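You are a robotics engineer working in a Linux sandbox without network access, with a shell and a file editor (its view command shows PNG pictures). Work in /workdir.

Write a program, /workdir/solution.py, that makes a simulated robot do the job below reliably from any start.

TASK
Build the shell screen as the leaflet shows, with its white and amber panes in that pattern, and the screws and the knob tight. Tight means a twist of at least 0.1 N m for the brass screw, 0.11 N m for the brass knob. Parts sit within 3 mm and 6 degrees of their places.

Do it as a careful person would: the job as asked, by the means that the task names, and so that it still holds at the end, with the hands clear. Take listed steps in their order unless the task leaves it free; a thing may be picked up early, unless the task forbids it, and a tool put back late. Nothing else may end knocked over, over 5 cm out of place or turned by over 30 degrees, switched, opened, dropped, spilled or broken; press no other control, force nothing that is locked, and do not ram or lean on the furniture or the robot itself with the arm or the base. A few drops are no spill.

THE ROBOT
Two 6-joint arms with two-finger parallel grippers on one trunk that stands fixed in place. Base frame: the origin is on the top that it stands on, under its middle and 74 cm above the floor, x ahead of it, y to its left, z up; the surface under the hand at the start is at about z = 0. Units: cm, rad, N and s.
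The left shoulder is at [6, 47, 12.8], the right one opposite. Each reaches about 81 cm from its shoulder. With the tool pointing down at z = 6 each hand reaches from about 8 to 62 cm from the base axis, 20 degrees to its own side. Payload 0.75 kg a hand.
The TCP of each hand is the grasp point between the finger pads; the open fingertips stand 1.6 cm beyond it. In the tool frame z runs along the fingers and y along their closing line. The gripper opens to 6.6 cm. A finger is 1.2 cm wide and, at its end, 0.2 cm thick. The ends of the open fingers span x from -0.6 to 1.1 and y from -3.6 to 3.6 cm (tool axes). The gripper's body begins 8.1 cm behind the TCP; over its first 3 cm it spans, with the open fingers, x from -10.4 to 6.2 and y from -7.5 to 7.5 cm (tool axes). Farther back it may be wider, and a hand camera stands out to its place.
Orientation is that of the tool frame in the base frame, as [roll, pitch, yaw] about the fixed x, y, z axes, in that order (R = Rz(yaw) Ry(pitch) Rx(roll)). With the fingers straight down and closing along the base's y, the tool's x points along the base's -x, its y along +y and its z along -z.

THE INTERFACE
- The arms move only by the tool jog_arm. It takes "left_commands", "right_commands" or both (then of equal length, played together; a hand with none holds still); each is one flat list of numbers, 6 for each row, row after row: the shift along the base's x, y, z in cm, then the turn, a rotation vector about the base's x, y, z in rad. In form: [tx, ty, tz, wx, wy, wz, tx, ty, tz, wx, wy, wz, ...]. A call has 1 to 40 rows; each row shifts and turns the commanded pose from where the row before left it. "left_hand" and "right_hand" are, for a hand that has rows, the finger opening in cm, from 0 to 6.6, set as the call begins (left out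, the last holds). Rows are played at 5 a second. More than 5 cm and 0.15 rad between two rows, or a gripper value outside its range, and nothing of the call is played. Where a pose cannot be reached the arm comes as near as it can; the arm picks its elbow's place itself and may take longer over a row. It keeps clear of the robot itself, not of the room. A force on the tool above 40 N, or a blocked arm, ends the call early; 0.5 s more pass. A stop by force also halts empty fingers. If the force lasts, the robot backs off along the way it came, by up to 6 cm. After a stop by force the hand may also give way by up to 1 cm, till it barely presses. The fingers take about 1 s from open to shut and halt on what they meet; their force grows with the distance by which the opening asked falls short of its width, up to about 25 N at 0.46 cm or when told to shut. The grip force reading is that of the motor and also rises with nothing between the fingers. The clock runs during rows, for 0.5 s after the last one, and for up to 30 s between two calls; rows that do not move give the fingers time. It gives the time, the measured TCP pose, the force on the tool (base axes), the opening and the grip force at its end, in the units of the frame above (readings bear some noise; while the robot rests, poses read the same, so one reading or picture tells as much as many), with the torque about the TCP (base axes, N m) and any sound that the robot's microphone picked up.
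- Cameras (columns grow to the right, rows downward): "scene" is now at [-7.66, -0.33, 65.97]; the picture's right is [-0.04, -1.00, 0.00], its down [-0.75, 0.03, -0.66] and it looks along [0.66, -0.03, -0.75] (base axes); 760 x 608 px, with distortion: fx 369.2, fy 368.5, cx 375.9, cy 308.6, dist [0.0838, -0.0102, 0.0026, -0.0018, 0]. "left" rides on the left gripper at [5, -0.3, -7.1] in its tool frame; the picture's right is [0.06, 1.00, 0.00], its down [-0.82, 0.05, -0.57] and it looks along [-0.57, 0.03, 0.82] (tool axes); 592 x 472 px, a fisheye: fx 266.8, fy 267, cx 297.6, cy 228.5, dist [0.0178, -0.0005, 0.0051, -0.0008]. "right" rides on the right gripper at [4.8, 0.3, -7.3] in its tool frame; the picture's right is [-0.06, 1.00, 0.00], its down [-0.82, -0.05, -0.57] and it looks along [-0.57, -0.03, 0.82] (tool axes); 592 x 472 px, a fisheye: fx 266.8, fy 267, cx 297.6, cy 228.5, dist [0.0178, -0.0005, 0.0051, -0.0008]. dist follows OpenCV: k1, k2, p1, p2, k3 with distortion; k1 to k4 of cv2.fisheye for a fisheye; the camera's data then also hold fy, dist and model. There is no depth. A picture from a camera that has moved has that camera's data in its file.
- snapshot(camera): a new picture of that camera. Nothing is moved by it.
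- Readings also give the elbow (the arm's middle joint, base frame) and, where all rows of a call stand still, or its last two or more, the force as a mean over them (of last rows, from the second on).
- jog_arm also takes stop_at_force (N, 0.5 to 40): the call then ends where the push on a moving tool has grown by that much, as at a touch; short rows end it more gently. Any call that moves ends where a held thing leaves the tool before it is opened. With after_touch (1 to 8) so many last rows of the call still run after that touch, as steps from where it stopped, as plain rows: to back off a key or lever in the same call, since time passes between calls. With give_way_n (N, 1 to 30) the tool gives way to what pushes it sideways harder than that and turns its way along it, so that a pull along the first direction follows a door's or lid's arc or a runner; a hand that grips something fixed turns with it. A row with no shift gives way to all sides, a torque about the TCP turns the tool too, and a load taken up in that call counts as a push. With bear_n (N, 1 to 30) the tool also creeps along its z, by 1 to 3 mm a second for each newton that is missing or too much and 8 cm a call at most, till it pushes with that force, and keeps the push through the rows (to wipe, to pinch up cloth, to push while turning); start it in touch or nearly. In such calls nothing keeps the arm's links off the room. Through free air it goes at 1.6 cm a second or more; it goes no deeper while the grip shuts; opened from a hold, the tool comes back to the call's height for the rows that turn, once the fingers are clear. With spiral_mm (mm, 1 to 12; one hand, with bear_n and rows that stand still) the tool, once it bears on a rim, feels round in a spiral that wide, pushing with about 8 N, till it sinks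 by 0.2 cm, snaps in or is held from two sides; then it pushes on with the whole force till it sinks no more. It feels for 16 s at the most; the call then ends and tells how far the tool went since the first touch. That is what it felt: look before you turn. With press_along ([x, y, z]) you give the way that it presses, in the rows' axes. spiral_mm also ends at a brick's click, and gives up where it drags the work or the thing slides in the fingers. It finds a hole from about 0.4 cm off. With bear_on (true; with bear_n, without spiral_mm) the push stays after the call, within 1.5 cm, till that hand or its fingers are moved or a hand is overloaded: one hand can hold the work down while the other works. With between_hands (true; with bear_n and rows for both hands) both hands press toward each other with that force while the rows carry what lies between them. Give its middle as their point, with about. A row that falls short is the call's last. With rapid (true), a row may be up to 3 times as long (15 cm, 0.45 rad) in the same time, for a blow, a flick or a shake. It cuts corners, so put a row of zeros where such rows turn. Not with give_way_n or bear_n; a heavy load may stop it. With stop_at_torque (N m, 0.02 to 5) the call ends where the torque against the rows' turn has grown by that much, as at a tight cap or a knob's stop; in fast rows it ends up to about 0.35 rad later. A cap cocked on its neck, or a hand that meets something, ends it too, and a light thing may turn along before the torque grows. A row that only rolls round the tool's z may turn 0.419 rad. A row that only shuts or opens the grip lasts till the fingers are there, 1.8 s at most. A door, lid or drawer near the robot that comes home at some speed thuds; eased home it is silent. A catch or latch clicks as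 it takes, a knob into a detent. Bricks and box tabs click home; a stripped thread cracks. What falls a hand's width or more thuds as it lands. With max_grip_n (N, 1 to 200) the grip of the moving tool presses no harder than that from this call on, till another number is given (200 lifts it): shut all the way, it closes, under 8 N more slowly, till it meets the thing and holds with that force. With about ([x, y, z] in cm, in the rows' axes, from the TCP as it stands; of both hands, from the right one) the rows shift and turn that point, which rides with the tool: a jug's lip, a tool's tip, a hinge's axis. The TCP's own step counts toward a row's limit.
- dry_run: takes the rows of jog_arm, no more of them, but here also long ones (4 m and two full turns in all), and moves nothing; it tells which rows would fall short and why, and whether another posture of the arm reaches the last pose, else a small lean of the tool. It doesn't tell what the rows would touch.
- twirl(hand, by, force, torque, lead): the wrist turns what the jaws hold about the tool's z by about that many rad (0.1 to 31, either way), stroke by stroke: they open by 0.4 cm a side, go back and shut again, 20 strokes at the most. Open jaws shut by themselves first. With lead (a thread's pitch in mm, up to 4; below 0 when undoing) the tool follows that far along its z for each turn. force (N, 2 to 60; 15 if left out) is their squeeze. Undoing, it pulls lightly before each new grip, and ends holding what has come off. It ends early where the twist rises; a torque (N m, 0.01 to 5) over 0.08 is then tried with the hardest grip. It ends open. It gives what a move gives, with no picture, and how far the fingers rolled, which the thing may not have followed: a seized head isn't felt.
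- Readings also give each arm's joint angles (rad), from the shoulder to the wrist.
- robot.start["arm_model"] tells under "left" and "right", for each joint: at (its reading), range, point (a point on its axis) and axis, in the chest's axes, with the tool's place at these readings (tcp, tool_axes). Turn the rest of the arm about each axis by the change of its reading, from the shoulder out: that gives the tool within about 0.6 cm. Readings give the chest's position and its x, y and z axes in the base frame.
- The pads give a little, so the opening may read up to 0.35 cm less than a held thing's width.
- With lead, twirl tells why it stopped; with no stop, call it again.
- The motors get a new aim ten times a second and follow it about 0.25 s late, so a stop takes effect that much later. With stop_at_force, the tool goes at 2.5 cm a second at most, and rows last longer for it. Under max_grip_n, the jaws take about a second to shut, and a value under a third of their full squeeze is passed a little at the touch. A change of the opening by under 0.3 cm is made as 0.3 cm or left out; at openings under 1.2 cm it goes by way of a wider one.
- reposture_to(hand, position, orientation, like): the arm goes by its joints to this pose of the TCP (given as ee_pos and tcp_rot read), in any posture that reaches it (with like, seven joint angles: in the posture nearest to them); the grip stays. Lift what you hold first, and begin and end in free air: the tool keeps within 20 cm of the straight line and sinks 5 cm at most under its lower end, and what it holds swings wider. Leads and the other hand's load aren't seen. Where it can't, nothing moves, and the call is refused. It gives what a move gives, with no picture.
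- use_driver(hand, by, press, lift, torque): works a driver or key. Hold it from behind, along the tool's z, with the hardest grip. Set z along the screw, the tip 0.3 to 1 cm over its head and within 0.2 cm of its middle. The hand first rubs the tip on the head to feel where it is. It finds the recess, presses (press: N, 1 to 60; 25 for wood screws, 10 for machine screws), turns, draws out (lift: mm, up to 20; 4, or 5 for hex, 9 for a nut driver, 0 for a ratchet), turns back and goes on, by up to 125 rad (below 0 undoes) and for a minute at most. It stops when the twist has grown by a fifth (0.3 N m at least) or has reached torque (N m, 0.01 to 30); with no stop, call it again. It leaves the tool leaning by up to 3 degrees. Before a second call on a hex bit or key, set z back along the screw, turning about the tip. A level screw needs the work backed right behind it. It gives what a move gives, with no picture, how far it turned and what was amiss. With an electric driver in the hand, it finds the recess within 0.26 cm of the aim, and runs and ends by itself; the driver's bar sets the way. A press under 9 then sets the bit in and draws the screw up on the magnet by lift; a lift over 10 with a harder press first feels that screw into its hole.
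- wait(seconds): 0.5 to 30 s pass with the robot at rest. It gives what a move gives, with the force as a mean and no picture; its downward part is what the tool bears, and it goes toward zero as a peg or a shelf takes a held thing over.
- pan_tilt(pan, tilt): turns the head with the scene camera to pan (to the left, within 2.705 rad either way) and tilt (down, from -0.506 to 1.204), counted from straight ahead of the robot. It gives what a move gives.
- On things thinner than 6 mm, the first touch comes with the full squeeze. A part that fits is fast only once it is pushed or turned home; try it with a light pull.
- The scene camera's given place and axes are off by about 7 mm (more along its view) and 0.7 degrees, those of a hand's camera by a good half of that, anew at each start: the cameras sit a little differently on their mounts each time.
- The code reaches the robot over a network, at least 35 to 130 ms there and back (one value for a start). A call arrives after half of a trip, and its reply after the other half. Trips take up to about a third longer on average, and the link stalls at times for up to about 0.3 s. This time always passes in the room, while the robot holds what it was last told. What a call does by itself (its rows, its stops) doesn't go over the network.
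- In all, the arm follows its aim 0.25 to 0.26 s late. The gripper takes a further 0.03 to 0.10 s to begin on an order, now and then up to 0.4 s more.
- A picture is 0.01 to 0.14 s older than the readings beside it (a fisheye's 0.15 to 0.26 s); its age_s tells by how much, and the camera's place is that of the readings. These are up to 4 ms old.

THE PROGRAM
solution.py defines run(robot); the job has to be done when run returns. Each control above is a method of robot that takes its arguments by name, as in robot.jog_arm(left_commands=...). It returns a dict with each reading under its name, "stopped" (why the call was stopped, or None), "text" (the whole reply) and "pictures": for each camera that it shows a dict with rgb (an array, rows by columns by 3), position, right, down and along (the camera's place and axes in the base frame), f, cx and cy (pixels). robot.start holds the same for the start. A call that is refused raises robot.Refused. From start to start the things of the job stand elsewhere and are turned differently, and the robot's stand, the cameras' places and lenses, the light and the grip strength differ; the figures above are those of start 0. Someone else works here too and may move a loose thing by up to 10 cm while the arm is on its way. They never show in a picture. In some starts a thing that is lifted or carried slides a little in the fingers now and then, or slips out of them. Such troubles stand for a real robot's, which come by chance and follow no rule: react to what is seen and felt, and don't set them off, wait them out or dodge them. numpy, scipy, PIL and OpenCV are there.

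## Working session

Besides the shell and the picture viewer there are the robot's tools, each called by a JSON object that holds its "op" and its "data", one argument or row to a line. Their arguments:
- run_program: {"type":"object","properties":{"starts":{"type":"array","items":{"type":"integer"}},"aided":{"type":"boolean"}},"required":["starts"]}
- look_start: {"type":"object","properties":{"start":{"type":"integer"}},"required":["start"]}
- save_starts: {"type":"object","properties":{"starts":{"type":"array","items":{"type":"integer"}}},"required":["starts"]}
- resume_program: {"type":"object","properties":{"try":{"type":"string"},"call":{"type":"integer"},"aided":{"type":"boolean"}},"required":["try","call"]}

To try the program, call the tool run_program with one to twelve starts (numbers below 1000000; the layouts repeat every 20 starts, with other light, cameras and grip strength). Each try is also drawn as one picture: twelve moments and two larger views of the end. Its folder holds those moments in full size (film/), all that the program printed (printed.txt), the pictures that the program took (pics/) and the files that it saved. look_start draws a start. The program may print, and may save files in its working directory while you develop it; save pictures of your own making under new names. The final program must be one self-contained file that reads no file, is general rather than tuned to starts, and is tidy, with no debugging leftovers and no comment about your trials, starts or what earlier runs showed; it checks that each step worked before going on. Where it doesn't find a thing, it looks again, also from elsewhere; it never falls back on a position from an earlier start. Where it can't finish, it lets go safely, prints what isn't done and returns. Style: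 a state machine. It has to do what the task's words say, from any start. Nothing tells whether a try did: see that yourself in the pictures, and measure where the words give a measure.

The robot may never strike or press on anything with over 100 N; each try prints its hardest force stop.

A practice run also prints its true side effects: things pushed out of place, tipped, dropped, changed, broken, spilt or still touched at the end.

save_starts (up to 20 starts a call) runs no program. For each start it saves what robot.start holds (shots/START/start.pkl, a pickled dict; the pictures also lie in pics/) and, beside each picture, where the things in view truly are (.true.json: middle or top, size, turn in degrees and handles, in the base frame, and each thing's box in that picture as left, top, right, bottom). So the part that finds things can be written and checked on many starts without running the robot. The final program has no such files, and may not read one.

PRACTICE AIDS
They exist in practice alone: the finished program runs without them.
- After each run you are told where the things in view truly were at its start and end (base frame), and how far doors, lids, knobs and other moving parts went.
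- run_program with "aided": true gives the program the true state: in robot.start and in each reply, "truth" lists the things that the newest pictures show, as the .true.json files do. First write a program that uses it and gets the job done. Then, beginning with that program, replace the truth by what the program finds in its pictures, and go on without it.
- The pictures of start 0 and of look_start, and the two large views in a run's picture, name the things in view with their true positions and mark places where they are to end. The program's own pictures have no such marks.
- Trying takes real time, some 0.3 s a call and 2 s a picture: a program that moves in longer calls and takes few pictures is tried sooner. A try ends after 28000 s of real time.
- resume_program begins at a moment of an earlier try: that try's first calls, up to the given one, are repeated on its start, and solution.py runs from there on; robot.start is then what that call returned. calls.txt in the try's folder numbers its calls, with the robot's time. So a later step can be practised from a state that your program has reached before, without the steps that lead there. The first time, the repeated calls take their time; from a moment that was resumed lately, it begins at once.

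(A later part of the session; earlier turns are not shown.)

```bash
cd /workdir; sed -n 1296,1316p runs/062_start41/printed.txt | cut -c1-200; echo ......; sed -n 1350,1366p runs/062_start41/printed.txt | cut -c1-200; echo; sed -n 1005,1070p runs/062_start45/printed.txt | cut -c1-200
```

```text
   #914 grip (4.0600000000000005,) w 4.01 force 0.1
   #915 dip -0.40 (22.94,-2.62,20.87|0.3,0.6,-93.5) F [-0.5, -2.4, -2.3]
   #916 roll (-2.85, 0.4) {} -> False at -2.84 Tz 0.009 (22.92,-2.64,20.75|-0.1,0.6,-127.3) w 4.01 []
   #917 fit 34 score 0.78 at (23.00,-2.49,0.00|0.0,0.2,-16.3) moved [0.04 0.01 -0.01|-0.0 0.1 -0.0] sd [0.02 0.01 0.02|0.0 0.1 0.0]
   #918 right -> (23.00,-2.60,20.31|0.0,-0.0,-127.4) err [0.00 -0.02 -0.04|-0.0 -0.0 -0.2] F [-2.5, -3.2, -2.7] w 4.01 
   #919 grip (0,) w 2.52 force 32.6
   #920 dip 0.60 (23.07,-2.67,20.28|0.2,-0.0,-127.7) F [-1.3, -5.6, -0.5]
   #921 roll (2.85, 0.2) {'stop_at_torque': 0.14} -> False at 2.84 Tz 0.071 (23.03,-2.67,20.18|0.1,-0.3,-93.0) w 2.5 
   #922 grip (4.0600000000000005,) w 4.1 force 0.1
   #923 dip -0.40 (23.03,-2.67,20.61|0.4,0.4,-93.3) F [-2.3, -6.1, -5.3]
   #924 roll (-2.85, 0.4) {} -> False at -2.84 Tz -0.069 (22.99,-2.68,20.64|-0.1,0.4,-127.3) w 4.1 []
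   #925 fit 34 score 0.77 at (23.02,-2.46,0.01|0.1,0.1,-16.3) moved [-0.03 0.02 -0.00|0.0 0.0 -0.0] sd [0.02 0.01 0.02|0.0 0.1 0.0]
   #926 right -> (23.00,-2.58,20.22|0.0,-0.0,-127.4) err [0.03 -0.06 0.44|0.5 -0.2 0.2] F [3.3, 9.1, 4.5] w 4.1 
   #927 right -> (23.00,-2.58,20.22|0.0,-0.0,-127.4) err [-0.04 0.06 -0.18|-0.2 -0.1 -0.2] F [-1.0, -4.3, -3.9] w 4.1 
   #928 right -> (23.00,-2.58,20.22|0.0,-0.0,-127.4) err [0.00 0.07 -0.44|-0.3 0.0 0.2] F [5.7, 13.7, 4.2] w 4.1 
   #929 right -> (23.00,-2.58,20.22|0.0,-0.0,-127.4) err [-0.04 -0.23 0.24|0.1 -0.0 -0.1] F [-2.2, -3.3, -2.9] w 4.1 
   #930 right -> (23.00,-2.58,20.22|0.0,-0.0,-127.4) err [0.00 -0.12 0.36|0.4 -0.1 -0.1] F [-3.8, -12.1, -5.3] w 4.1 
FASTEN: something is under the right hand
== #930 t=1919 RECOVER step 17 knob frame (23.04,-2.47,0.01|0.1,0.1,-16.3)
   #931 grip (6.6,) w 6.6 force 0.0
   #932 grip (5.6,) w 5.59 force 0.0
......
   #966 dip 0.60 (23.15,-2.55,20.38|-0.0,0.2,-127.6) F [3.9, 6.2, 9.3]
   #967 roll (2.85, 0.2) {'stop_at_torque': 0.14} -> False at 2.84 Tz 0.029 (23.07,-2.53,20.29|0.5,-0.1,-92.7) w 2.47 
   #968 grip (4.0600000000000005,) w 4.06 force 0.0
   #969 dip -0.40 (22.89,-2.49,20.82|0.4,0.7,-93.2) F [4.2, 10.5, 5.7]
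   #970 roll (-2.85, 0.4) {} -> False at -2.85 Tz -0.039 (22.99,-2.65,20.68|-0.1,0.3,-126.6) w 4.06 []
   #971 fit 34 score 0.76 at (23.14,-2.43,0.00|-0.0,0.0,-17.0) moved [0.02 0.02 -0.00|-0.0 -0.0 -0.0] sd [0.02 0.01 0.02|0.0 0.1 0.0]
   #972 right -> (23.08,-2.50,20.21|0.0,-0.0,-126.7) err [-0.01 -0.04 -0.12|-0.1 0.1 0.1] F [4.4, 9.2, 3.4] w 4.06 
   #973 right -> (23.08,-2.50,20.21|0.0,-0.0,-126.7) err [0.03 0.08 -0.32|0.2 -0.0 0.1] F [5.1, 11.2, 4.4] w 4.06 
   #974 right -> (23.08,-2.50,20.21|0.0,-0.0,-126.7) err [0.03 0.07 -0.21|0.2 -0.0 0.1] F [-1.1, -4.9, -5.0] w 4.06 
   #975 right -> (23.08,-2.50,20.21|0.0,-0.0,-126.7) err [0.01 0.04 0.04|0.2 -0.0 0.1] F [0.1, -0.3, -1.4] w 4.06 
   #976 grip (0,) w 2.48 force 32.4
   #977 dip 0.60 (23.20,-2.48,20.25|0.2,0.1,-126.6) F [4.2, 6.6, 9.4]
   #978 jog_arm STOP stopped in row 13 (right hand): the torque grew by the amount asked; the commanded pose is now the measured on 
   #978 roll (2.85, 0.2) {'stop_at_torque': 0.14} -> True at -0.59 Tz -0.105 (23.32,-2.59,20.26|-0.1,-0.1,103.3) w 2.45 
   #979 jog_arm STOP stopped in row 5 (right hand): the held thing left the tool; the commanded pose is now the measured one 
   #979 roll (2.85, 0.1) {'stop_at_torque': 0.14} -> False at -0.18 Tz -0.027 (23.33,-2.70,20.34|0.1,0.2,79.8) w 0.0 
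   #980 grip (4.0600000000000005,) w 4.0 force 0.0

   #678 grip (0,) w 0.97 force 26.9
   #679 roll (2.85, 0.2) {'stop_at_torque': 0.05} -> False at 2.85 Tz 0.052 (32.93,-6.11,19.82|0.3,-0.1,-104.7) w 0.97 
   #680 grip (2.58,) w 2.57 force 0.1
   #681 roll (-2.85, 0.4) {} -> False at -2.85 Tz 0.008 (32.83,-6.00,20.02|-0.0,0.1,-138.2) w 2.57 []
   #682 fit 34 score 0.74 at (22.77,-3.27,-0.02|-0.1,-0.0,-14.7) moved [0.02 -0.14 -0.03|-0.0 -0.1 -0.4] sd [0.03 0.01 0.03|0.1 0.1 0.1]
   #683 right -> (32.88,-5.98,19.64|0.0,-0.0,-138.3) err [0.03 0.00 0.12|0.2 -0.2 0.0] F [2.5, 3.3, 0.7] w 2.57 
   #684 right -> (32.88,-5.98,19.64|0.0,-0.0,-138.3) err [-0.07 -0.10 0.07|-0.2 0.1 0.0] F [-0.6, 0.7, 0.1] w 2.57 
   #685 right -> (32.88,-5.98,19.64|0.0,-0.0,-138.3) err [0.02 0.03 0.04|0.2 -0.0 0.0] F [1.3, -0.7, -0.7] w 2.57 
   #686 grip (0,) w 0.97 force 26.8
   #687 roll (2.85, 0.2) {'stop_at_torque': 0.05} -> False at 2.84 Tz 0.026 (32.91,-6.15,19.72|0.5,-0.1,-104.1) w 0.97 
   #688 grip (2.58,) w 2.57 force 0.0
   #689 roll (-2.85, 0.4) {} -> False at -2.84 Tz 0.000 (32.81,-6.13,19.96|-0.2,0.2,-138.6) w 2.57 []
   #690 fit 34 score 0.71 at (22.70,-3.33,-0.01|-0.1,0.0,-14.7) moved [0.03 -0.08 -0.02|-0.0 -0.1 0.0] sd [0.03 0.01 0.03|0.1 0.1 0.1]
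   #691 right -> (32.84,-6.04,19.55|0.0,-0.0,-138.6) err [-0.03 -0.07 0.17|0.2 -0.0 0.4] F [-4.0, -5.8, -1.1] w 2.57 
   #692 right -> (32.84,-6.04,19.55|0.0,-0.0,-138.6) err [-0.03 -0.06 0.04|-0.1 0.1 -0.0] F [-1.6, -1.0, 0.3] w 2.57 
   #693 grip (0,) w 0.97 force 27.0
   #694 roll (2.85, 0.2) {'stop_at_torque': 0.05} -> False at 2.85 Tz 0.087 (32.86,-6.32,19.66|0.5,-0.1,-104.5) w 0.97 
   #695 grip (2.58,) w 2.57 force 0.0
   #696 roll (-2.85, 0.4) {} -> False at -2.84 Tz -0.004 (32.75,-6.18,20.15|-0.2,0.5,-138.8) w 2.57 []
   #697 fit 34 score 0.74 at (22.66,-3.42,0.01|-0.1,0.1,-15.0) moved [0.03 -0.11 -0.00|-0.0 -0.0 -0.3] sd [0.03 0.01 0.03|0.1 0.1 0.1]
   #698 right -> (32.81,-6.19,19.47|0.0,-0.0,-138.8) err [-0.11 -0.01 0.07|0.2 -0.2 0.0] F [-1.0, -1.9, -0.4] w 2.57 
   #699 right -> (32.81,-6.19,19.47|0.0,-0.0,-138.8) err [0.03 -0.04 -0.10|-0.2 0.1 -0.3] F [1.7, 1.3, 0.1] w 2.57 
   #700 right -> (32.81,-6.19,19.47|0.0,-0.0,-138.8) err [-0.03 0.09 -0.11|0.1 -0.1 0.0] F [6.6, 11.8, 7.8] w 2.57 
   #701 right -> (32.81,-6.19,19.47|0.0,-0.0,-138.8) err [0.06 -0.12 0.02|-0.0 0.1 -0.2] F [0.4, 0.4, 0.2] w 2.57 
   #702 right -> (32.81,-6.19,19.47|0.0,-0.0,-138.8) err [0.12 0.04 0.37|0.5 -0.2 -0.0] F [-1.7, -2.6, -0.8] w 2.57 
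FASTEN: something is under the right hand
== #702 t=1426 RECOVER step 13 screw frame (22.64,-3.41,0.01|-0.1,0.1,-15.0)
   #703 grip (6.6,) w 6.59 force 0.1
   #704 grip (4.07,) w 4.07 force 0.1
   #705 right -> (22.00,-31.00,26.00|0.0,-0.0,34.4) err [-0.22 -0.10 -0.24|1.0 -0.8 -0.0] F [0.1, 2.1, 2.3] w 4.07 
== #706 t=1438 PARK step 13 screw frame (23.15,-3.68,0.00|0.0,0.0,-15.2)
== #706 t=1438 FASTEN step 13 screw frame (23.15,-3.68,0.00|0.0,0.0,-15.2)
   #707 right -> (33.46,-6.47,21.27|0.0,0.0,-15.2) err [0.09 0.08 0.07|0.7 -0.1 -0.1] F [1.7, 0.6, 0.5] w 2.57 
   #708 roll (-2.85, 0.4) {} -> False at -2.85 Tz -0.013 (33.51,-6.22,20.90|-0.5,0.6,-139.0) w 2.57 []
   #709 fit 34 score 0.69 at (22.73,-3.45,0.03|-0.0,0.2,-14.9) moved [-0.47 0.11 0.03|-0.0 0.2 0.3] sd [0.03 0.01 0.03|0.1 0.1 0.1]
   #710 right -> (33.12,-6.33,19.82|0.0,-0.0,-139.1) err [0.03 0.07 -0.24|0.8 -0.4 -0.1] F [2.3, 4.8, 2.1] w 2.57 
   #711 right -> (33.12,-6.33,19.82|0.0,-0.0,-139.1) err [-0.10 -0.09 -0.02|0.4 -0.1 0.0] F [-4.0, -7.5, -5.0] w 2.57 
   #712 right -> (33.12,-6.33,19.82|0.0,-0.0,-139.1) err [-0.01 -0.00 0.07|0.2 -0.1 -0.1] F [-3.6, -5.8, -4.9] w 2.57 
   #713 grip (0,) w 0.0 force 20.9
FASTEN: the fingers missed the screw
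== #713 t=1455 RECOVER step 13 screw frame (22.96,-3.53,0.01|-0.0,0.0,-15.0)
   #714 grip (6.6,) w 6.59 force 0.0
   #715 grip (1.5,) w 1.5 force 0.1
   #716 right -> (22.00,-31.00,26.00|0.0,-0.0,34.4) err [-0.09 0.06 0.09|0.8 -1.0 0.1] F [1.6, 4.1, 4.5] w 1.5 
== #717 t=1467 PARK step 13 screw frame (23.15,-3.62,-0.00|0.0,0.0,-15.2)
== #717 t=1467 FASTEN step 13 screw frame (23.15,-3.62,-0.00|0.0,0.0,-15.2)
   #718 right -> (33.46,-6.42,21.27|0.0,0.0,-15.2) err [0.04 0.01 0.32|1.1 -0.0 0.2] F [2.5, 3.6, 3.6] w 2.6 
   #719 roll (-2.85, 0.4) {} -> False at -2.85 Tz -0.011 (33.55,-6.27,20.66|-0.7,0.8,-139.0) w 2.6 []
   #720 fit 34 score 0.74 at (23.00,-3.46,0.01|-0.0,0.1,-15.0) moved [-0.19 0.12 0.01|-0.0 0.1 0.1] sd [0.03 0.01 0.03|0.1 0.1 0.1]
   #721 right -> (33.25,-6.31,19.82|0.0,-0.0,-139.1) err [0.08 -0.04 -0.29|0.9 -0.3 0.0] F [-2.2, -4.3, -4.2] w 2.6 
   #722 right -> (33.25,-6.31,19.82|0.0,-0.0,-139.1) err [0.06 -0.00 -0.32|0.3 -0.3 0.2] F [-6.0, -8.8, -5.4] w 2.6 
   #723 right -> (33.25,-6.31,19.82|0.0,-0.0,-139.1) err [-0.04 0.04 -0.14|0.3 0.2 -0.1] F [-3.0, -6.2, -2.6] w 2.6 
   #724 right -> (33.25,-6.31,19.82|0.0,-0.0,-139.1) err [-0.03 0.00 -0.10|0.1 0.1 -0.2] F [-3.7, -6.4, -5.2] w 2.6 
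   #725 grip (0,) w 0.94 force 27.0
   #726 roll (2.85, 0.2) {'stop_at_torque': 0.05} -> False at 2.84 Tz 0.000 (33.29,-6.41,19.70|0.1,-0.1,-104.6) w 0.92 
   #727 grip (2.58,) w 2.63 force 0.0
   #728 roll (-2.85, 0.4) {} -> False at -2.85 Tz -0.070 (33.22,-6.22,19.88|-0.3,0.5,-138.6) w 2.63 []
   #729 fit 34 score 0.75 at (23.08,-3.49,0.01|-0.0,0.0,-15.1) moved [-0.03 0.00 0.01|-0.0 -0.0 -0.0] sd [0.03 0.01 0.03|0.1 0.1 0.1]
   #730 right -> (33.23,-6.29,19.73|0.0,-0.0,-138.6) err [0.02 0.04 0.00|0.3 -0.2 -0.0] F [5.9, 10.3, 4.5] w 2.63 
   #731 grip (0,) w 0.94 force 27.0
   #732 jog_arm STOP stopped in row 27 (right hand): the held thing left the tool; the commanded pose is now the measured one 
   #732 roll (2.85, 0.2) {'stop_at_torque': 0.05} -> False at 2.26 Tz 0.017 (33.19,-6.28,19.89|0.5,0.2,-70.9) w 0.0 
   #733 grip (2.58,) w 2.6 force 0.1
   #734 roll (-2.85, 0.4) {} -> False at -2.85 Tz 0.019 (33.06,-6.36,19.64|-0.6,0.5,-138.3) w 2.6 []
   #735 fit 34 score 0.68 at (23.08,-3.45,-0.01|-0.0,-0.0,-14.8) moved [-0.01 0.03 -0.01|-0.0 -0.0 0.3] sd [0.03 0.01 0.03|0.1 0.1 0.1]
   #736 right -> (33.22,-6.19,19.64|0.0,-0.0,-138.4) err [-0.08 0.01 -0.25|0.3 0.5 0.0] F [2.4, 3.8, 1.5] w 2.6 
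```

```bash
cd /workdir; cat > tmp/margins.py <<'E'
import glob,re,collections
R=collections.defaultdict(list)
for f in sorted(glob.glob('runs/051*/printed.txt')+glob.glob('runs/062*/printed.txt')+glob.glob('runs/040*/printed.txt')):
    run=f.split('/')[1]; st=None; best={}
    for l in open(f):
        p=l.split()
        if l.startswith('=='): st=p
        elif 'fingers' in l and 'score' in l: R[('fingers','')].append((float(p[3]),run,''))
        elif st and len(p)>4 and p[1]=='fit' and st[3] not in('SEARCH','DRAG'):
            name=p[2]; name='screen' if name.isdigit() and int(name)>8 else name
            kind='' if name=='screen' else ' '.join(st[6:st.index('frame')])
            key=(st[3],name,kind,p[0]); best[key]=max(best.get(key,0),float(p[4]))
    for (s,name,kind,n),v in best.items(): R[(s,name+' '+kind)].append((v,run,n))
for k,l in sorted(R.items()):
    l.sort(); print(f'{k[0]:9s}{k[1]:24s} n={len(l):4d} med {l[len(l)//2][0]:.2f} low', ' '.join(f'{v:.2f}({r[1:3]}/{r[9:]}{n})' for v,r,n in l[:5]))
E
python3 tmp/margins.py
```

```text
CALIBRATEFRAME post               n= 102 med 0.88 low 0.80(51/36#22) 0.81(40/26#15) 0.81(40/31#17) 0.82(51/33#22) 0.82(51/33#26)
CARRY    1 amber pane             n=  90 med 0.89 low 0.62(62/41#467) 0.70(40/22#163) 0.70(40/24#168) 0.72(40/32#453) 0.72(51/34#395)
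CARRY    1 white pane             n= 108 med 0.89 low 0.17(51/36#516) 0.17(51/36#813) 0.18(51/36#622) 0.18(51/36#997) 0.21(51/36#720)
CARRY    BAR cross bar            n=  96 med 0.76 low 0.00(40/22#262) 0.00(40/24#241) 0.00(40/26#236) 0.00(40/30#235) 0.00(40/31#242)
CARRY    DRIVER screwdriver       n=  60 med 0.68 low 0.52(40/24#707) 0.55(40/30#737) 0.55(40/32#745) 0.55(51/33#740) 0.55(62/39#735)
CARRY    FRAME post               n=  34 med 0.91 low 0.86(40/22#67) 0.86(51/33#65) 0.87(51/34#63) 0.87(51/36#66) 0.87(62/47#64)
CARRY    KNOB knob                n=  26 med 0.80 low 0.67(51/33#793) 0.68(62/41#880) 0.69(62/39#803) 0.70(51/33#792) 0.70(62/40#774)
CARRY    POST post                n=  66 med 0.85 low 0.00(40/22#66) 0.00(40/24#67) 0.00(51/34#63) 0.00(51/37#64) 0.64(40/32#66)
CARRY    RAIL top rail            n=  26 med 0.87 low 0.61(40/26#439) 0.63(51/33#521) 0.64(62/45#539) 0.66(40/32#502) 0.67(62/39#478)
CARRY    SCREW screw              n=  52 med 0.79 low 0.00(40/30#611) 0.20(51/37#584) 0.28(40/26#551) 0.30(51/33#559) 0.43(40/26#467)
CARRY    SHAFT screwdriver        n=  30 med 0.78 low 0.39(40/30#737) 0.46(51/34#671) 0.48(40/31#741) 0.56(40/26#650) 0.58(62/41#795)
CARRY    screen                   n= 490 med 0.86 low 0.68(51/37#744) 0.69(62/43#802) 0.70(51/33#757) 0.73(40/31#741) 0.74(40/24#734)
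CHECK    1 amber pane             n=  45 med 0.86 low 0.69(51/33#495) 0.70(51/33#189) 0.72(51/36#179) 0.75(62/43#437) 0.75(62/47#182)
CHECK    1 white pane             n=  52 med 0.79 low 0.47(62/47#385) 0.49(51/33#436) 0.49(51/33#438) 0.50(62/47#383) 0.51(62/47#387)
CHECK    BAR cross bar            n=  48 med 0.81 low 0.60(51/33#309) 0.64(51/36#292) 0.65(62/45#366) 0.67(51/36#334) 0.67(62/45#301)
CHECK    FRAME post               n=  20 med 0.85 low 0.81(40/30#75) 0.81(51/33#81) 0.81(62/47#76) 0.82(40/22#83) 0.82(51/36#80)
CHECK    KNOB knob                n=  13 med 1.00 low 0.95(51/33#875) 0.97(62/45#1225) 1.00(40/24#901) 1.00(40/26#790) 1.00(40/30#873)
CHECK    POST post                n=  36 med 0.94 low 0.07(51/38#73) 0.12(51/38#71) 0.16(51/38#75) 0.86(51/34#82) 0.86(51/36#113)
CHECK    RAIL top rail            n=  13 med 0.89 low 0.84(40/32#516) 0.87(40/26#453) 0.87(51/37#489) 0.88(51/33#535) 0.89(40/24#487)
CHECK    SCREW screw              n=  26 med 0.89 low 0.61(62/43#670) 0.62(51/33#698) 0.63(62/39#673) 0.64(51/33#621) 0.72(51/37#569)
CHECK    screen                   n= 213 med 0.81 low 0.70(51/36#143) 0.70(62/43#147) 0.72(40/30#142) 0.72(62/41#162) 0.72(62/41#231)
FASTEN   screen                   n= 258 med 0.80 low 0.20(40/24#838) 0.42(40/24#613) 0.68(62/45#735) 0.69(62/45#709) 0.70(40/31#627)
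FIND     1 amber pane             n= 105 med 0.68 low 0.37(40/22#489) 0.38(40/22#510) 0.39(40/22#450) 0.40(40/22#495) 0.40(40/22#531)
FIND     1 knob                   n=  13 med 0.96 low 0.79(40/30#778) 0.83(40/24#766) 0.83(62/43#832) 0.86(62/41#870) 0.87(62/40#764)
FIND     1 white pane             n=  48 med 0.93 low 0.86(40/30#177) 0.86(51/37#115) 0.88(51/37#379) 0.89(40/32#136) 0.89(51/34#181)
FIND     2 screw                  n=  33 med 0.82 low 0.27(40/32#610) 0.33(62/41#631) 0.44(40/32#608) 0.54(62/41#629) 0.60(40/31#494)
FIND     3 cross bar              n=  53 med 0.90 low 0.04(62/40#305) 0.41(62/40#311) 0.47(62/40#309) 0.48(62/40#307) 0.83(40/22#252)
FIND     4 top rail               n=  14 med 0.99 low 0.95(51/33#509) 0.97(62/41#500) 0.98(40/26#427) 0.98(40/31#466) 0.98(51/34#423)
FIND     5 screwdriver            n=  16 med 0.72 low 0.64(51/34#634) 0.65(40/26#620) 0.68(40/30#683) 0.68(51/33#703) 0.70(51/37#666)
FIND     6 post                   n=  55 med 0.86 low 0.12(51/38#331) 0.12(51/38#426) 0.14(51/38#120) 0.14(51/38#221) 0.14(51/38#524)
FIND     ON_BLOCK screw           n=  33 med 1.00 low 0.79(40/26#456) 0.83(62/45#560) 0.88(51/33#625) 0.89(62/45#640) 0.91(40/24#588)
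FIND     ON_HOLDER post           n=  55 med 0.89 low 0.81(62/43#52) 0.82(40/26#82) 0.84(40/32#55) 0.85(40/30#51) 0.85(40/31#51)
FIND     ON_RACK amber pane       n= 109 med 1.00 low 0.63(40/22#535) 0.64(40/22#560) 0.65(40/22#562) 0.66(40/22#537) 0.84(51/34#146)
FIND     ON_RACK white pane       n=  48 med 0.94 low 0.80(62/39#124) 0.83(62/45#151) 0.85(40/24#126) 0.85(51/34#112) 0.86(40/30#113)
GRASP    1 amber pane             n=  92 med 0.90 low 0.79(62/39#416) 0.83(62/39#350) 0.84(51/34#324) 0.84(62/41#385) 0.85(40/24#338)
GRASP    1 knob                   n=  13 med 0.95 low 0.83(40/30#780) 0.86(62/43#834) 0.87(62/41#872) 0.88(62/40#766) 0.90(40/24#768)
GRASP    1 white pane             n=  96 med 0.92 low 0.83(62/40#136) 0.84(40/26#364) 0.85(40/32#409) 0.85(62/45#422) 0.86(40/32#218)
GRASP    2 screw                  n=  27 med 0.86 low 0.53(51/33#540) 0.66(40/24#492) 0.74(51/37#575) 0.76(51/37#494) 0.78(40/31#496)
GRASP    3 cross bar              n=  48 med 0.90 low 0.80(40/22#320) 0.81(40/22#254) 0.82(40/22#289) 0.83(51/36#239) 0.84(51/36#268)
GRASP    4 top rail               n=  14 med 0.98 low 0.96(62/39#468) 0.96(62/45#530) 0.97(40/26#429) 0.97(40/32#492) 0.97(51/33#511)
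GRASP    5 screwdriver            n=  16 med 0.62 low 0.52(51/34#636) 0.54(51/33#705) 0.55(40/30#676) 0.55(62/39#680) 0.56(40/32#698)
GRASP    6 post                   n=  35 med 0.91 low 0.84(62/45#80) 0.85(62/45#57) 0.87(40/31#53) 0.88(51/33#54) 0.89(40/30#80)
GRASP    BAR cross bar            n=  48 med 0.78 low 0.69(62/41#256) 0.71(40/26#289) 0.72(40/22#325) 0.74(40/22#294) 0.75(40/31#239)
GRASP    DRIVER screwdriver       n=  13 med 0.55 low 0.52(40/26#627) 0.52(51/33#711) 0.54(51/34#642) 0.55(40/24#678) 0.55(40/32#722)
GRASP    KNOB knob                n=  13 med 0.86 low 0.77(40/30#785) 0.79(62/40#771) 0.83(51/37#792) 0.84(51/33#789) 0.85(40/32#799)
GRASP    ON_BLOCK screw           n=  27 med 1.00 low 0.71(62/45#642) 0.75(40/26#458) 0.98(40/32#521) 0.98(62/45#562) 1.00(40/24#492)
GRASP    ON_HOLDER post           n=  34 med 0.88 low 0.75(62/39#55) 0.84(40/30#80) 0.85(40/22#56) 0.86(40/24#56) 0.86(40/31#53)
GRASP    ON_RACK amber pane       n=  46 med 0.97 low 0.83(51/34#148) 0.85(40/22#154) 0.85(62/39#156) 0.85(62/43#154) 0.87(51/37#154)
GRASP    ON_RACK white pane       n=  48 med 0.89 low 0.78(40/24#193) 0.78(62/39#126) 0.80(40/26#111) 0.81(62/45#153) 0.82(40/24#128)
GRASP    POST post                n=  34 med 0.87 low 0.68(51/38#60) 0.82(40/31#92) 0.83(40/22#62) 0.84(40/30#87) 0.84(40/32#62)
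GRASP    RAIL top rail            n=  14 med 0.97 low 0.96(40/30#495) 0.96(40/31#455) 0.96(51/33#517) 0.96(51/34#431) 0.97(40/24#469)
GRASP    SCREW screw              n=  26 med 0.71 low 0.56(62/41#553) 0.62(40/24#497) 0.63(51/37#502) 0.63(62/39#595) 0.63(62/40#589)
GRASP    SHAFT screwdriver        n=  13 med 0.57 low 0.20(51/33#711) 0.38(40/24#678) 0.43(62/45#761) 0.46(62/41#766) 0.52(40/26#627)
INSERT   1 amber pane             n= 260 med 0.89 low 0.64(62/41#479) 0.65(40/22#174) 0.67(51/34#168) 0.69(62/41#398) 0.71(51/34#171)
INSERT   1 white pane             n= 468 med 0.79 low 0.09(51/36#1022) 0.10(51/36#937) 0.11(51/36#1013) 0.11(51/36#1072) 0.12(51/36#1032)
INSERT   BAR cross bar            n= 224 med 0.73 low 0.00(40/22#266) 0.00(40/24#247) 0.00(40/24#250) 0.00(40/24#282) 0.00(40/26#240)
INSERT   FRAME post               n=  72 med 0.90 low 0.81(51/36#73) 0.85(62/39#75) 0.86(40/22#74) 0.86(40/22#77) 0.86(62/41#77)
INSERT   KNOB knob                n= 112 med 0.84 low 0.00(40/24#783) 0.00(40/24#791) 0.00(40/24#802) 0.00(40/24#805) 0.00(40/24#813)
INSERT   POST post                n= 140 med 0.82 low 0.00(40/22#76) 0.00(40/24#83) 0.00(40/26#72) 0.00(40/30#68) 0.00(40/31#74)
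INSERT   RAIL top rail            n=  60 med 0.89 low 0.59(40/26#443) 0.59(51/33#524) 0.62(62/45#546) 0.67(40/26#447) 0.67(62/39#483)
INSERT   SCREW screw              n= 144 med 0.74 low 0.00(40/24#525) 0.00(40/24#607) 0.00(40/26#477) 0.00(40/26#560) 0.00(40/30#537)
INSERT   screen                   n=1336 med 0.86 low 0.40(62/40#516) 0.46(62/39#516) 0.71(62/45#545) 0.76(51/33#568) 0.76(51/34#580)
PARK     FRAME post               n=  68 med 0.89 low 0.82(51/33#30) 0.83(51/33#38) 0.83(62/41#30) 0.83(62/45#30) 0.84(51/36#30)
PARK     screen                   n= 132 med 0.89 low 0.79(51/33#400) 0.79(51/36#381) 0.79(62/39#329) 0.80(51/36#374) 0.80(62/43#255)
STAND_UP DRIVER screwdriver       n=  84 med 0.61 low 0.54(62/45#940) 0.55(51/37#676) 0.55(62/39#688) 0.55(62/41#786) 0.56(40/24#698)
STAND_UP SHAFT screwdriver        n=  84 med 0.73 low 0.16(40/30#710) 0.22(40/30#734) 0.24(40/31#716) 0.33(40/31#710) 0.41(51/33#713)
STOW     5 screwdriver            n=  13 med 0.72 low 0.68(40/26#689) 0.68(51/34#719) 0.69(62/45#1093) 0.71(40/31#766) 0.72(40/32#788)
SWEEP    screen                   n=  39 med 0.85 low 0.09(51/38#493) 0.10(51/38#299) 0.10(51/38#394) 0.10(51/38#588) 0.10(51/38#795)
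TIGHTEN  DRIVER screwdriver       n=  94 med 0.73 low 0.53(40/31#726) 0.53(51/33#760) 0.54(40/32#750) 0.56(62/40#727) 0.57(51/33#746)
TIGHTEN  SHAFT screwdriver        n=  47 med 0.73 low 0.39(40/31#726) 0.50(51/34#697) 0.52(51/37#710) 0.53(62/45#807) 0.55(51/34#680)
TIGHTEN  screen                   n=  94 med 0.87 low 0.65(62/43#810) 0.67(62/43#741) 0.67(62/43#754) 0.68(62/43#766) 0.70(51/33#760)
fingers                           n=  68 med 1.00 low 0.93(51/38) 0.95(51/38) 0.96(40/30) 0.96(51/37) 0.97(51/33)
```

```bash
cd /workdir; grep -nE "#(30[2-9]|31[0-4]) " runs/062_start40/printed.txt | cut -c1-190; echo; grep -nE "#(62[5-9]|63[0-9]) " runs/062_start41/printed.txt | cut -c1-190; echo; grep -nE "#(53[6-9]|54[0-9]|55[0-3]) " runs/051_start33/printed.txt | cut -c1-190
```

```text
489:   #304 right -> (35.13,-28.18,8.35|-0.0,-0.0,86.3) err [0.14 -0.02 0.05|-0.0 -0.8 0.1] F [1.7, 1.0, 0.3] w 4.19 
490:   #305 fit 3 score 0.04 at (35.05,-28.50,0.41|-0.0,-0.0,87.1) moved [0.03 0.06 0.00|-0.0 0.0 0.8] sd [0.14 0.07 0.15|0.4 0.4 2.1]
491:   #306 right -> (25.24,-21.02,8.36|0.0,0.0,-9.9) err [-0.06 -0.04 -0.03|0.6 0.0 -0.0] F [-2.1, -3.0, -2.7] w 4.19 
492:   #307 fit 3 score 0.48 at (24.68,-21.05,0.41|0.0,0.0,-8.1) moved [-0.19 -0.13 -0.00|-0.0 0.0 1.7] sd [0.04 0.02 0.14|0.4 0.4 0.5]
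493:   #308 right -> (44.02,-23.54,8.36|0.0,-0.0,-9.5) err [0.09 -0.10 0.15|0.1 -0.0 0.0] F [-1.2, -1.6, -1.2] w 4.19 
494:   #309 fit 3 score 0.47 at (43.62,-23.50,0.41|-0.0,-0.0,-7.9) moved [-0.05 -0.03 0.00|-0.0 -0.0 1.6] sd [0.07 0.02 0.14|0.4 0.4 0.5]
495:   #310 right -> (30.15,-21.68,8.36|0.0,-0.0,-6.6) err [0.00 0.12 0.16|0.2 -0.1 -0.2] F [-2.2, -1.3, -0.1] w 4.19 
496:   #311 fit 3 score 0.41 at (29.62,-21.68,0.41|-0.0,-0.0,-8.1) moved [-0.18 -0.06 -0.00|-0.0 -0.0 -1.4] sd [0.07 0.02 0.14|0.4 0.4 0.5]
497:   #312 right -> (20.00,-30.00,26.00|-0.0,-5.7,0.0) err [-0.02 0.02 0.01|0.0 0.1 0.0] F [2.4, 2.6, 4.1] w 6.59 
498:   #313 fit 3 score 0.89 at (27.34,-29.59,0.39|-0.0,-0.0,78.5) moved [-0.13 0.13 -0.01|-0.0 -0.0 0.5] sd [0.06 0.05 0.10|0.4 0.4 1.0]
499:   #313 fit 3 score 0.56 at (25.02,-20.88,0.39|-0.0,-0.0,-8.1) moved [-0.16 -0.65 -0.01|-0.0 -0.0 -2.1] sd [0.12 0.04 0.10|0.4 0.4 1.2]
500:   #313 fit 3 score 0.50 at (43.62,-23.46,0.39|0.0,0.0,-7.5) moved [-0.05 -0.72 -0.01|0.0 0.0 -1.5] sd [0.17 0.07 0.10|0.4 0.4 2.0]
501:   #313 fit 3 score 0.47 at (38.37,-22.73,0.38|0.0,-0.0,-7.8) moved [-0.30 -0.77 -0.02|0.0 -0.0 -1.8] sd [0.17 0.06 0.10|0.4 0.4 1.8]
502:   #313 fit 3 score 0.48 at (31.05,-21.73,0.40|-0.0,0.0,-7.9) moved [0.38 -0.70 -0.00|-0.0 0.0 -1.9] sd [0.12 0.05 0.10|0.4 0.4 1.4]
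503:   #314 right -> (27.41,-29.25,8.34|-0.0,-0.0,78.5) err [0.06 -0.06 -0.04|-0.0 -0.8 0.0] F [-1.7, -1.9, -2.1] w 4.19 

918:   #625 right -> (22.00,-31.00,26.00|0.0,-0.0,34.4) err [0.13 0.04 0.05|0.3 -0.7 0.6] F [-1.1, 1.8, -1.3] w 2.62 
919:== #625 t=1244 PARK step 13 screw frame (22.82,-2.48,0.01|0.0,0.1,-15.9)
920:== #625 t=1244 FIND step 13 screw frame (22.82,-2.48,0.01|0.0,0.1,-15.9)
921:   #628 right -> (41.81,-38.36,9.39|-0.0,-0.0,13.7) err [0.12 0.04 0.10|-0.1 -0.1 0.6] F [-2.1, -0.1, -1.4] w 4.11 
922:   #629 fit ON_BLOCK score 1.00 at (41.74,-36.69,0.28|0.1,-0.0,82.3) moved [-0.04 0.29 -0.11|0.1 -0.0 0.5] sd [0.01 0.01 0.05|0.4 0.4 0.2]
923:   #629 fit 2 score 0.54 at (41.48,-38.31,0.28|0.1,-0.0,82.2) moved [0.10 0.04 -0.00|-0.0 0.0 -0.0] sd [0.04 0.03 0.04|0.6 0.6 2.8]
924:   #630 right -> (42.36,-34.92,9.39|0.0,-0.0,18.7) err [0.15 0.10 -0.05|0.0 -0.3 0.1] F [-1.0, -0.1, -1.5] w 4.11 
925:   #631 fit ON_BLOCK score 1.00 at (41.79,-36.71,0.26|0.1,0.0,82.3) moved [-0.05 0.23 -0.13|0.1 0.0 0.5] sd [0.01 0.01 0.04|0.4 0.4 0.2]
926:   #631 fit 2 score 0.33 at (42.13,-34.99,0.26|0.1,0.0,82.3) moved [0.00 -0.10 0.00|0.0 0.0 -0.0] sd [0.08 0.05 0.04|0.6 0.6 2.9]
927:   #632 right -> (20.00,-30.00,26.00|-0.0,-5.7,0.0) err [-0.26 -0.28 -0.04|0.4 -0.1 0.0] F [-1.0, -1.7, -4.7] w 6.6 
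928:   #633 fit ON_BLOCK score 1.00 at (41.89,-36.66,0.40|-0.0,0.0,82.3) moved [0.08 0.12 0.00|-0.0 0.0 0.3] sd [0.06 0.09 0.10|0.4 0.4 1.0]
929:   #633 fit 2 score 0.95 at (41.51,-38.37,0.40|-0.1,0.0,82.2) moved [-0.00 0.14 -0.01|-0.0 -0.0 -0.0] sd [0.08 0.10 0.04|0.6 0.6 2.9]
930:   #633 fit 2 score 0.52 at (42.08,-34.93,0.40|-0.0,0.0,82.3) moved [-0.01 0.04 -0.00|-0.0 -0.0 -0.0] sd [0.17 0.14 0.04|0.6 0.6 2.9]
931:   #633 fit ON_BLOCK score 0.39 at (27.70,-34.90,0.40|0.0,0.0,-4.3) moved [0.21 -0.13 0.00|0.0 0.0 1.7] sd [0.06 0.06 0.10|0.4 0.4 1.5]
932:   #633 fit ON_BLOCK score 0.38 at (43.89,-28.82,0.44|0.0,0.0,3.8) moved [1.12 -0.19 0.04|0.0 0.0 -2.2] sd [0.13 0.14 0.10|0.4 0.4 4.1]
933:   #633 fit ON_BLOCK score 0.20 at (23.24,-33.91,0.39|-0.0,0.0,-18.9) moved [-0.51 -0.07 -0.01|-0.0 0.0 -0.9] sd [0.09 0.13 0.10|0.4 0.4 3.2]
934:   #633 fit ON_BLOCK score 0.27 at (32.47,-35.55,0.41|-0.0,0.0,-9.4) moved [0.62 0.42 0.01|-0.0 0.0 8.6] sd [0.07 0.18 0.10|0.4 0.4 3.2]
935:   #634 right -> (41.60,-38.34,9.40|-0.0,-0.1,13.2) err [0.27 -0.06 0.10|-0.3 -0.2 0.3] F [3.8, 0.2, 1.8] w 4.1 
936:   #635 fit ON_BLOCK score 1.00 at (41.83,-36.66,0.26|0.1,-0.0,82.3) moved [-0.01 0.06 -0.15|0.1 -0.0 0.0] sd [0.01 0.01 0.05|0.4 0.4 0.2]
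937:   #635 fit 2 score 0.75 at (41.58,-38.39,0.26|0.1,-0.0,82.3) moved [-0.01 0.01 -0.00|-0.0 -0.0 -0.0] sd [0.03 0.03 0.04|0.6 0.6 2.8]
938:== #635 t=1265 GRASP step 13 screw frame (22.82,-2.48,0.01|0.0,0.1,-15.9)
939:   #636 right -> (41.68,-38.37,6.26|0.0,-0.0,13.3) err [-0.02 0.01 0.07|-0.1 0.0 -0.1] F [-3.1, -1.7, -3.6] w 3.09 
940:   #637 fit ON_BLOCK score 1.00 at (41.74,-36.63,0.24|0.2,-0.1,82.3) moved [0.02 0.10 -0.02|0.1 -0.1 0.1] sd [0.01 0.01 0.03|0.4 0.4 0.2]
941:   #637 fit 2 score 0.81 at (41.47,-38.36,0.23|0.2,-0.1,82.4) moved [-0.00 0.03 -0.00|-0.0 0.0 0.0] sd [0.02 0.03 0.04|0.6 0.6 2.8]
942:   #638 right -> (41.57,-38.33,4.03|0.0,-0.0,13.4) err [0.13 0.09 0.10|0.1 -0.2 -0.1] F [1.1, 1.2, -0.4] w 3.09 
943:   #639 right -> (41.57,-38.33,3.23|0.0,-0.0,13.4) err [0.15 0.00 -0.06|-0.1 -0.1 -0.1] F [4.9, 0.2, 0.2] w 3.09 

855:   #537 right -> (43.11,-40.70,9.41|-0.0,-0.0,9.5) err [0.12 -0.08 0.07|-0.1 -0.2 0.3] F [-2.5, -0.8, -2.0] w 3.95 
856:   #538 fit ON_BLOCK score 0.92 at (42.71,-38.92,0.49|0.0,-0.0,-85.0) moved [-0.05 -0.17 0.09|0.0 -0.0 0.5] sd [0.01 0.02 0.05|0.4 0.4 0.2]
857:   #538 fit 2 score 0.81 at (42.83,-40.65,0.49|0.0,-0.0,-85.0) moved [-0.01 -0.03 -0.00|0.0 -0.0 0.0] sd [0.03 0.03 0.04|0.6 0.6 2.8]
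858:== #538 t=1032 GRASP step 12 screw frame (23.60,-2.97,-0.01|-0.0,0.0,-14.5)
859:   #539 right -> (42.93,-40.63,6.49|0.0,-0.0,10.0) err [0.14 0.12 -0.02|-0.1 -0.2 0.1] F [0.9, 0.9, 0.4] w 3.05 
860:   #540 fit ON_BLOCK score 1.00 at (42.74,-38.88,0.46|-0.1,0.0,-85.0) moved [-0.04 0.04 -0.04|-0.2 0.1 -0.0] sd [0.01 0.01 0.03|0.4 0.4 0.2]
861:   #540 fit 2 score 0.53 at (42.85,-40.61,0.45|-0.1,0.0,-85.0) moved [-0.01 -0.05 -0.00|0.0 -0.0 -0.0] sd [0.03 0.03 0.04|0.6 0.6 2.8]
863:== #540 t=1034 RECOVER step 12 screw frame (23.60,-2.97,-0.01|-0.0,0.0,-14.5)
864:   #541 grip (6.6,) w 6.6 force 0.0
865:   #542 grip (4.55,) w 4.55 force 0.0
866:   #543 left -> (22.00,31.00,26.00|0.0,-0.0,-34.4) err [-0.01 -0.12 0.09|-0.6 -0.4 0.2] F [0.6, -3.0, 2.3] w 6.6 
867:   #544 right -> (22.00,-31.00,26.00|0.0,-0.0,34.4) err [-0.24 -0.11 0.04|-0.1 0.2 -0.2] F [-1.1, 0.6, -1.4] w 4.55 
868:== #545 t=1048 PARK step 12 screw frame (23.55,-2.94,-0.00|-0.0,-0.0,-14.6)
869:== #545 t=1048 FIND step 12 screw frame (23.55,-2.94,-0.00|-0.0,-0.0,-14.6)
870:   #547 right -> (43.09,-40.68,9.41|-0.0,0.0,9.6) err [0.12 -0.12 -0.01|-0.1 -0.1 0.0] F [4.2, 1.9, 1.4] w 4.05 
871:   #548 fit ON_BLOCK score 1.00 at (42.85,-38.83,0.48|-0.1,0.0,-85.2) moved [-0.12 -0.01 0.07|-0.1 0.0 0.2] sd [0.01 0.02 0.05|0.4 0.4 0.2]
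872:   #548 fit 2 score 0.94 at (42.97,-40.57,0.47|-0.0,0.0,-85.2) moved [0.00 -0.03 -0.00|0.0 0.0 0.0] sd [0.03 0.03 0.04|0.6 0.6 2.8]
873:== #548 t=1054 GRASP step 12 screw frame (23.55,-2.94,-0.00|-0.0,-0.0,-14.6)
874:   #549 right -> (43.06,-40.56,6.47|0.0,-0.0,9.8) err [0.08 0.09 -0.00|-0.0 0.1 0.2] F [-1.6, 0.6, -1.5] w 2.05 
875:   #550 fit ON_BLOCK score 1.00 at (42.74,-38.90,0.46|-0.2,0.1,-85.1) moved [0.06 -0.11 -0.02|-0.1 0.1 0.1] sd [0.01 0.01 0.03|0.4 0.4 0.2]
876:   #550 fit 2 score 0.81 at (42.85,-40.65,0.45|-0.2,0.1,-85.1) moved [0.01 -0.04 -0.00|0.0 -0.0 -0.1] sd [0.03 0.03 0.04|0.6 0.6 2.8]
877:   #551 right -> (42.95,-40.64,4.25|0.0,-0.0,9.9) err [0.12 -0.08 -0.04|-0.1 -0.1 -0.2] F [-2.2, 0.3, -2.1] w 2.05 
878:   #552 right -> (42.95,-40.64,3.45|0.0,-0.0,9.9) err [0.07 0.03 -0.09|0.1 -0.1 -0.1] F [-0.1, 0.4, -1.1] w 2.05 
879:   #553 grip (0, 200) w 0.97 force 30.4
```

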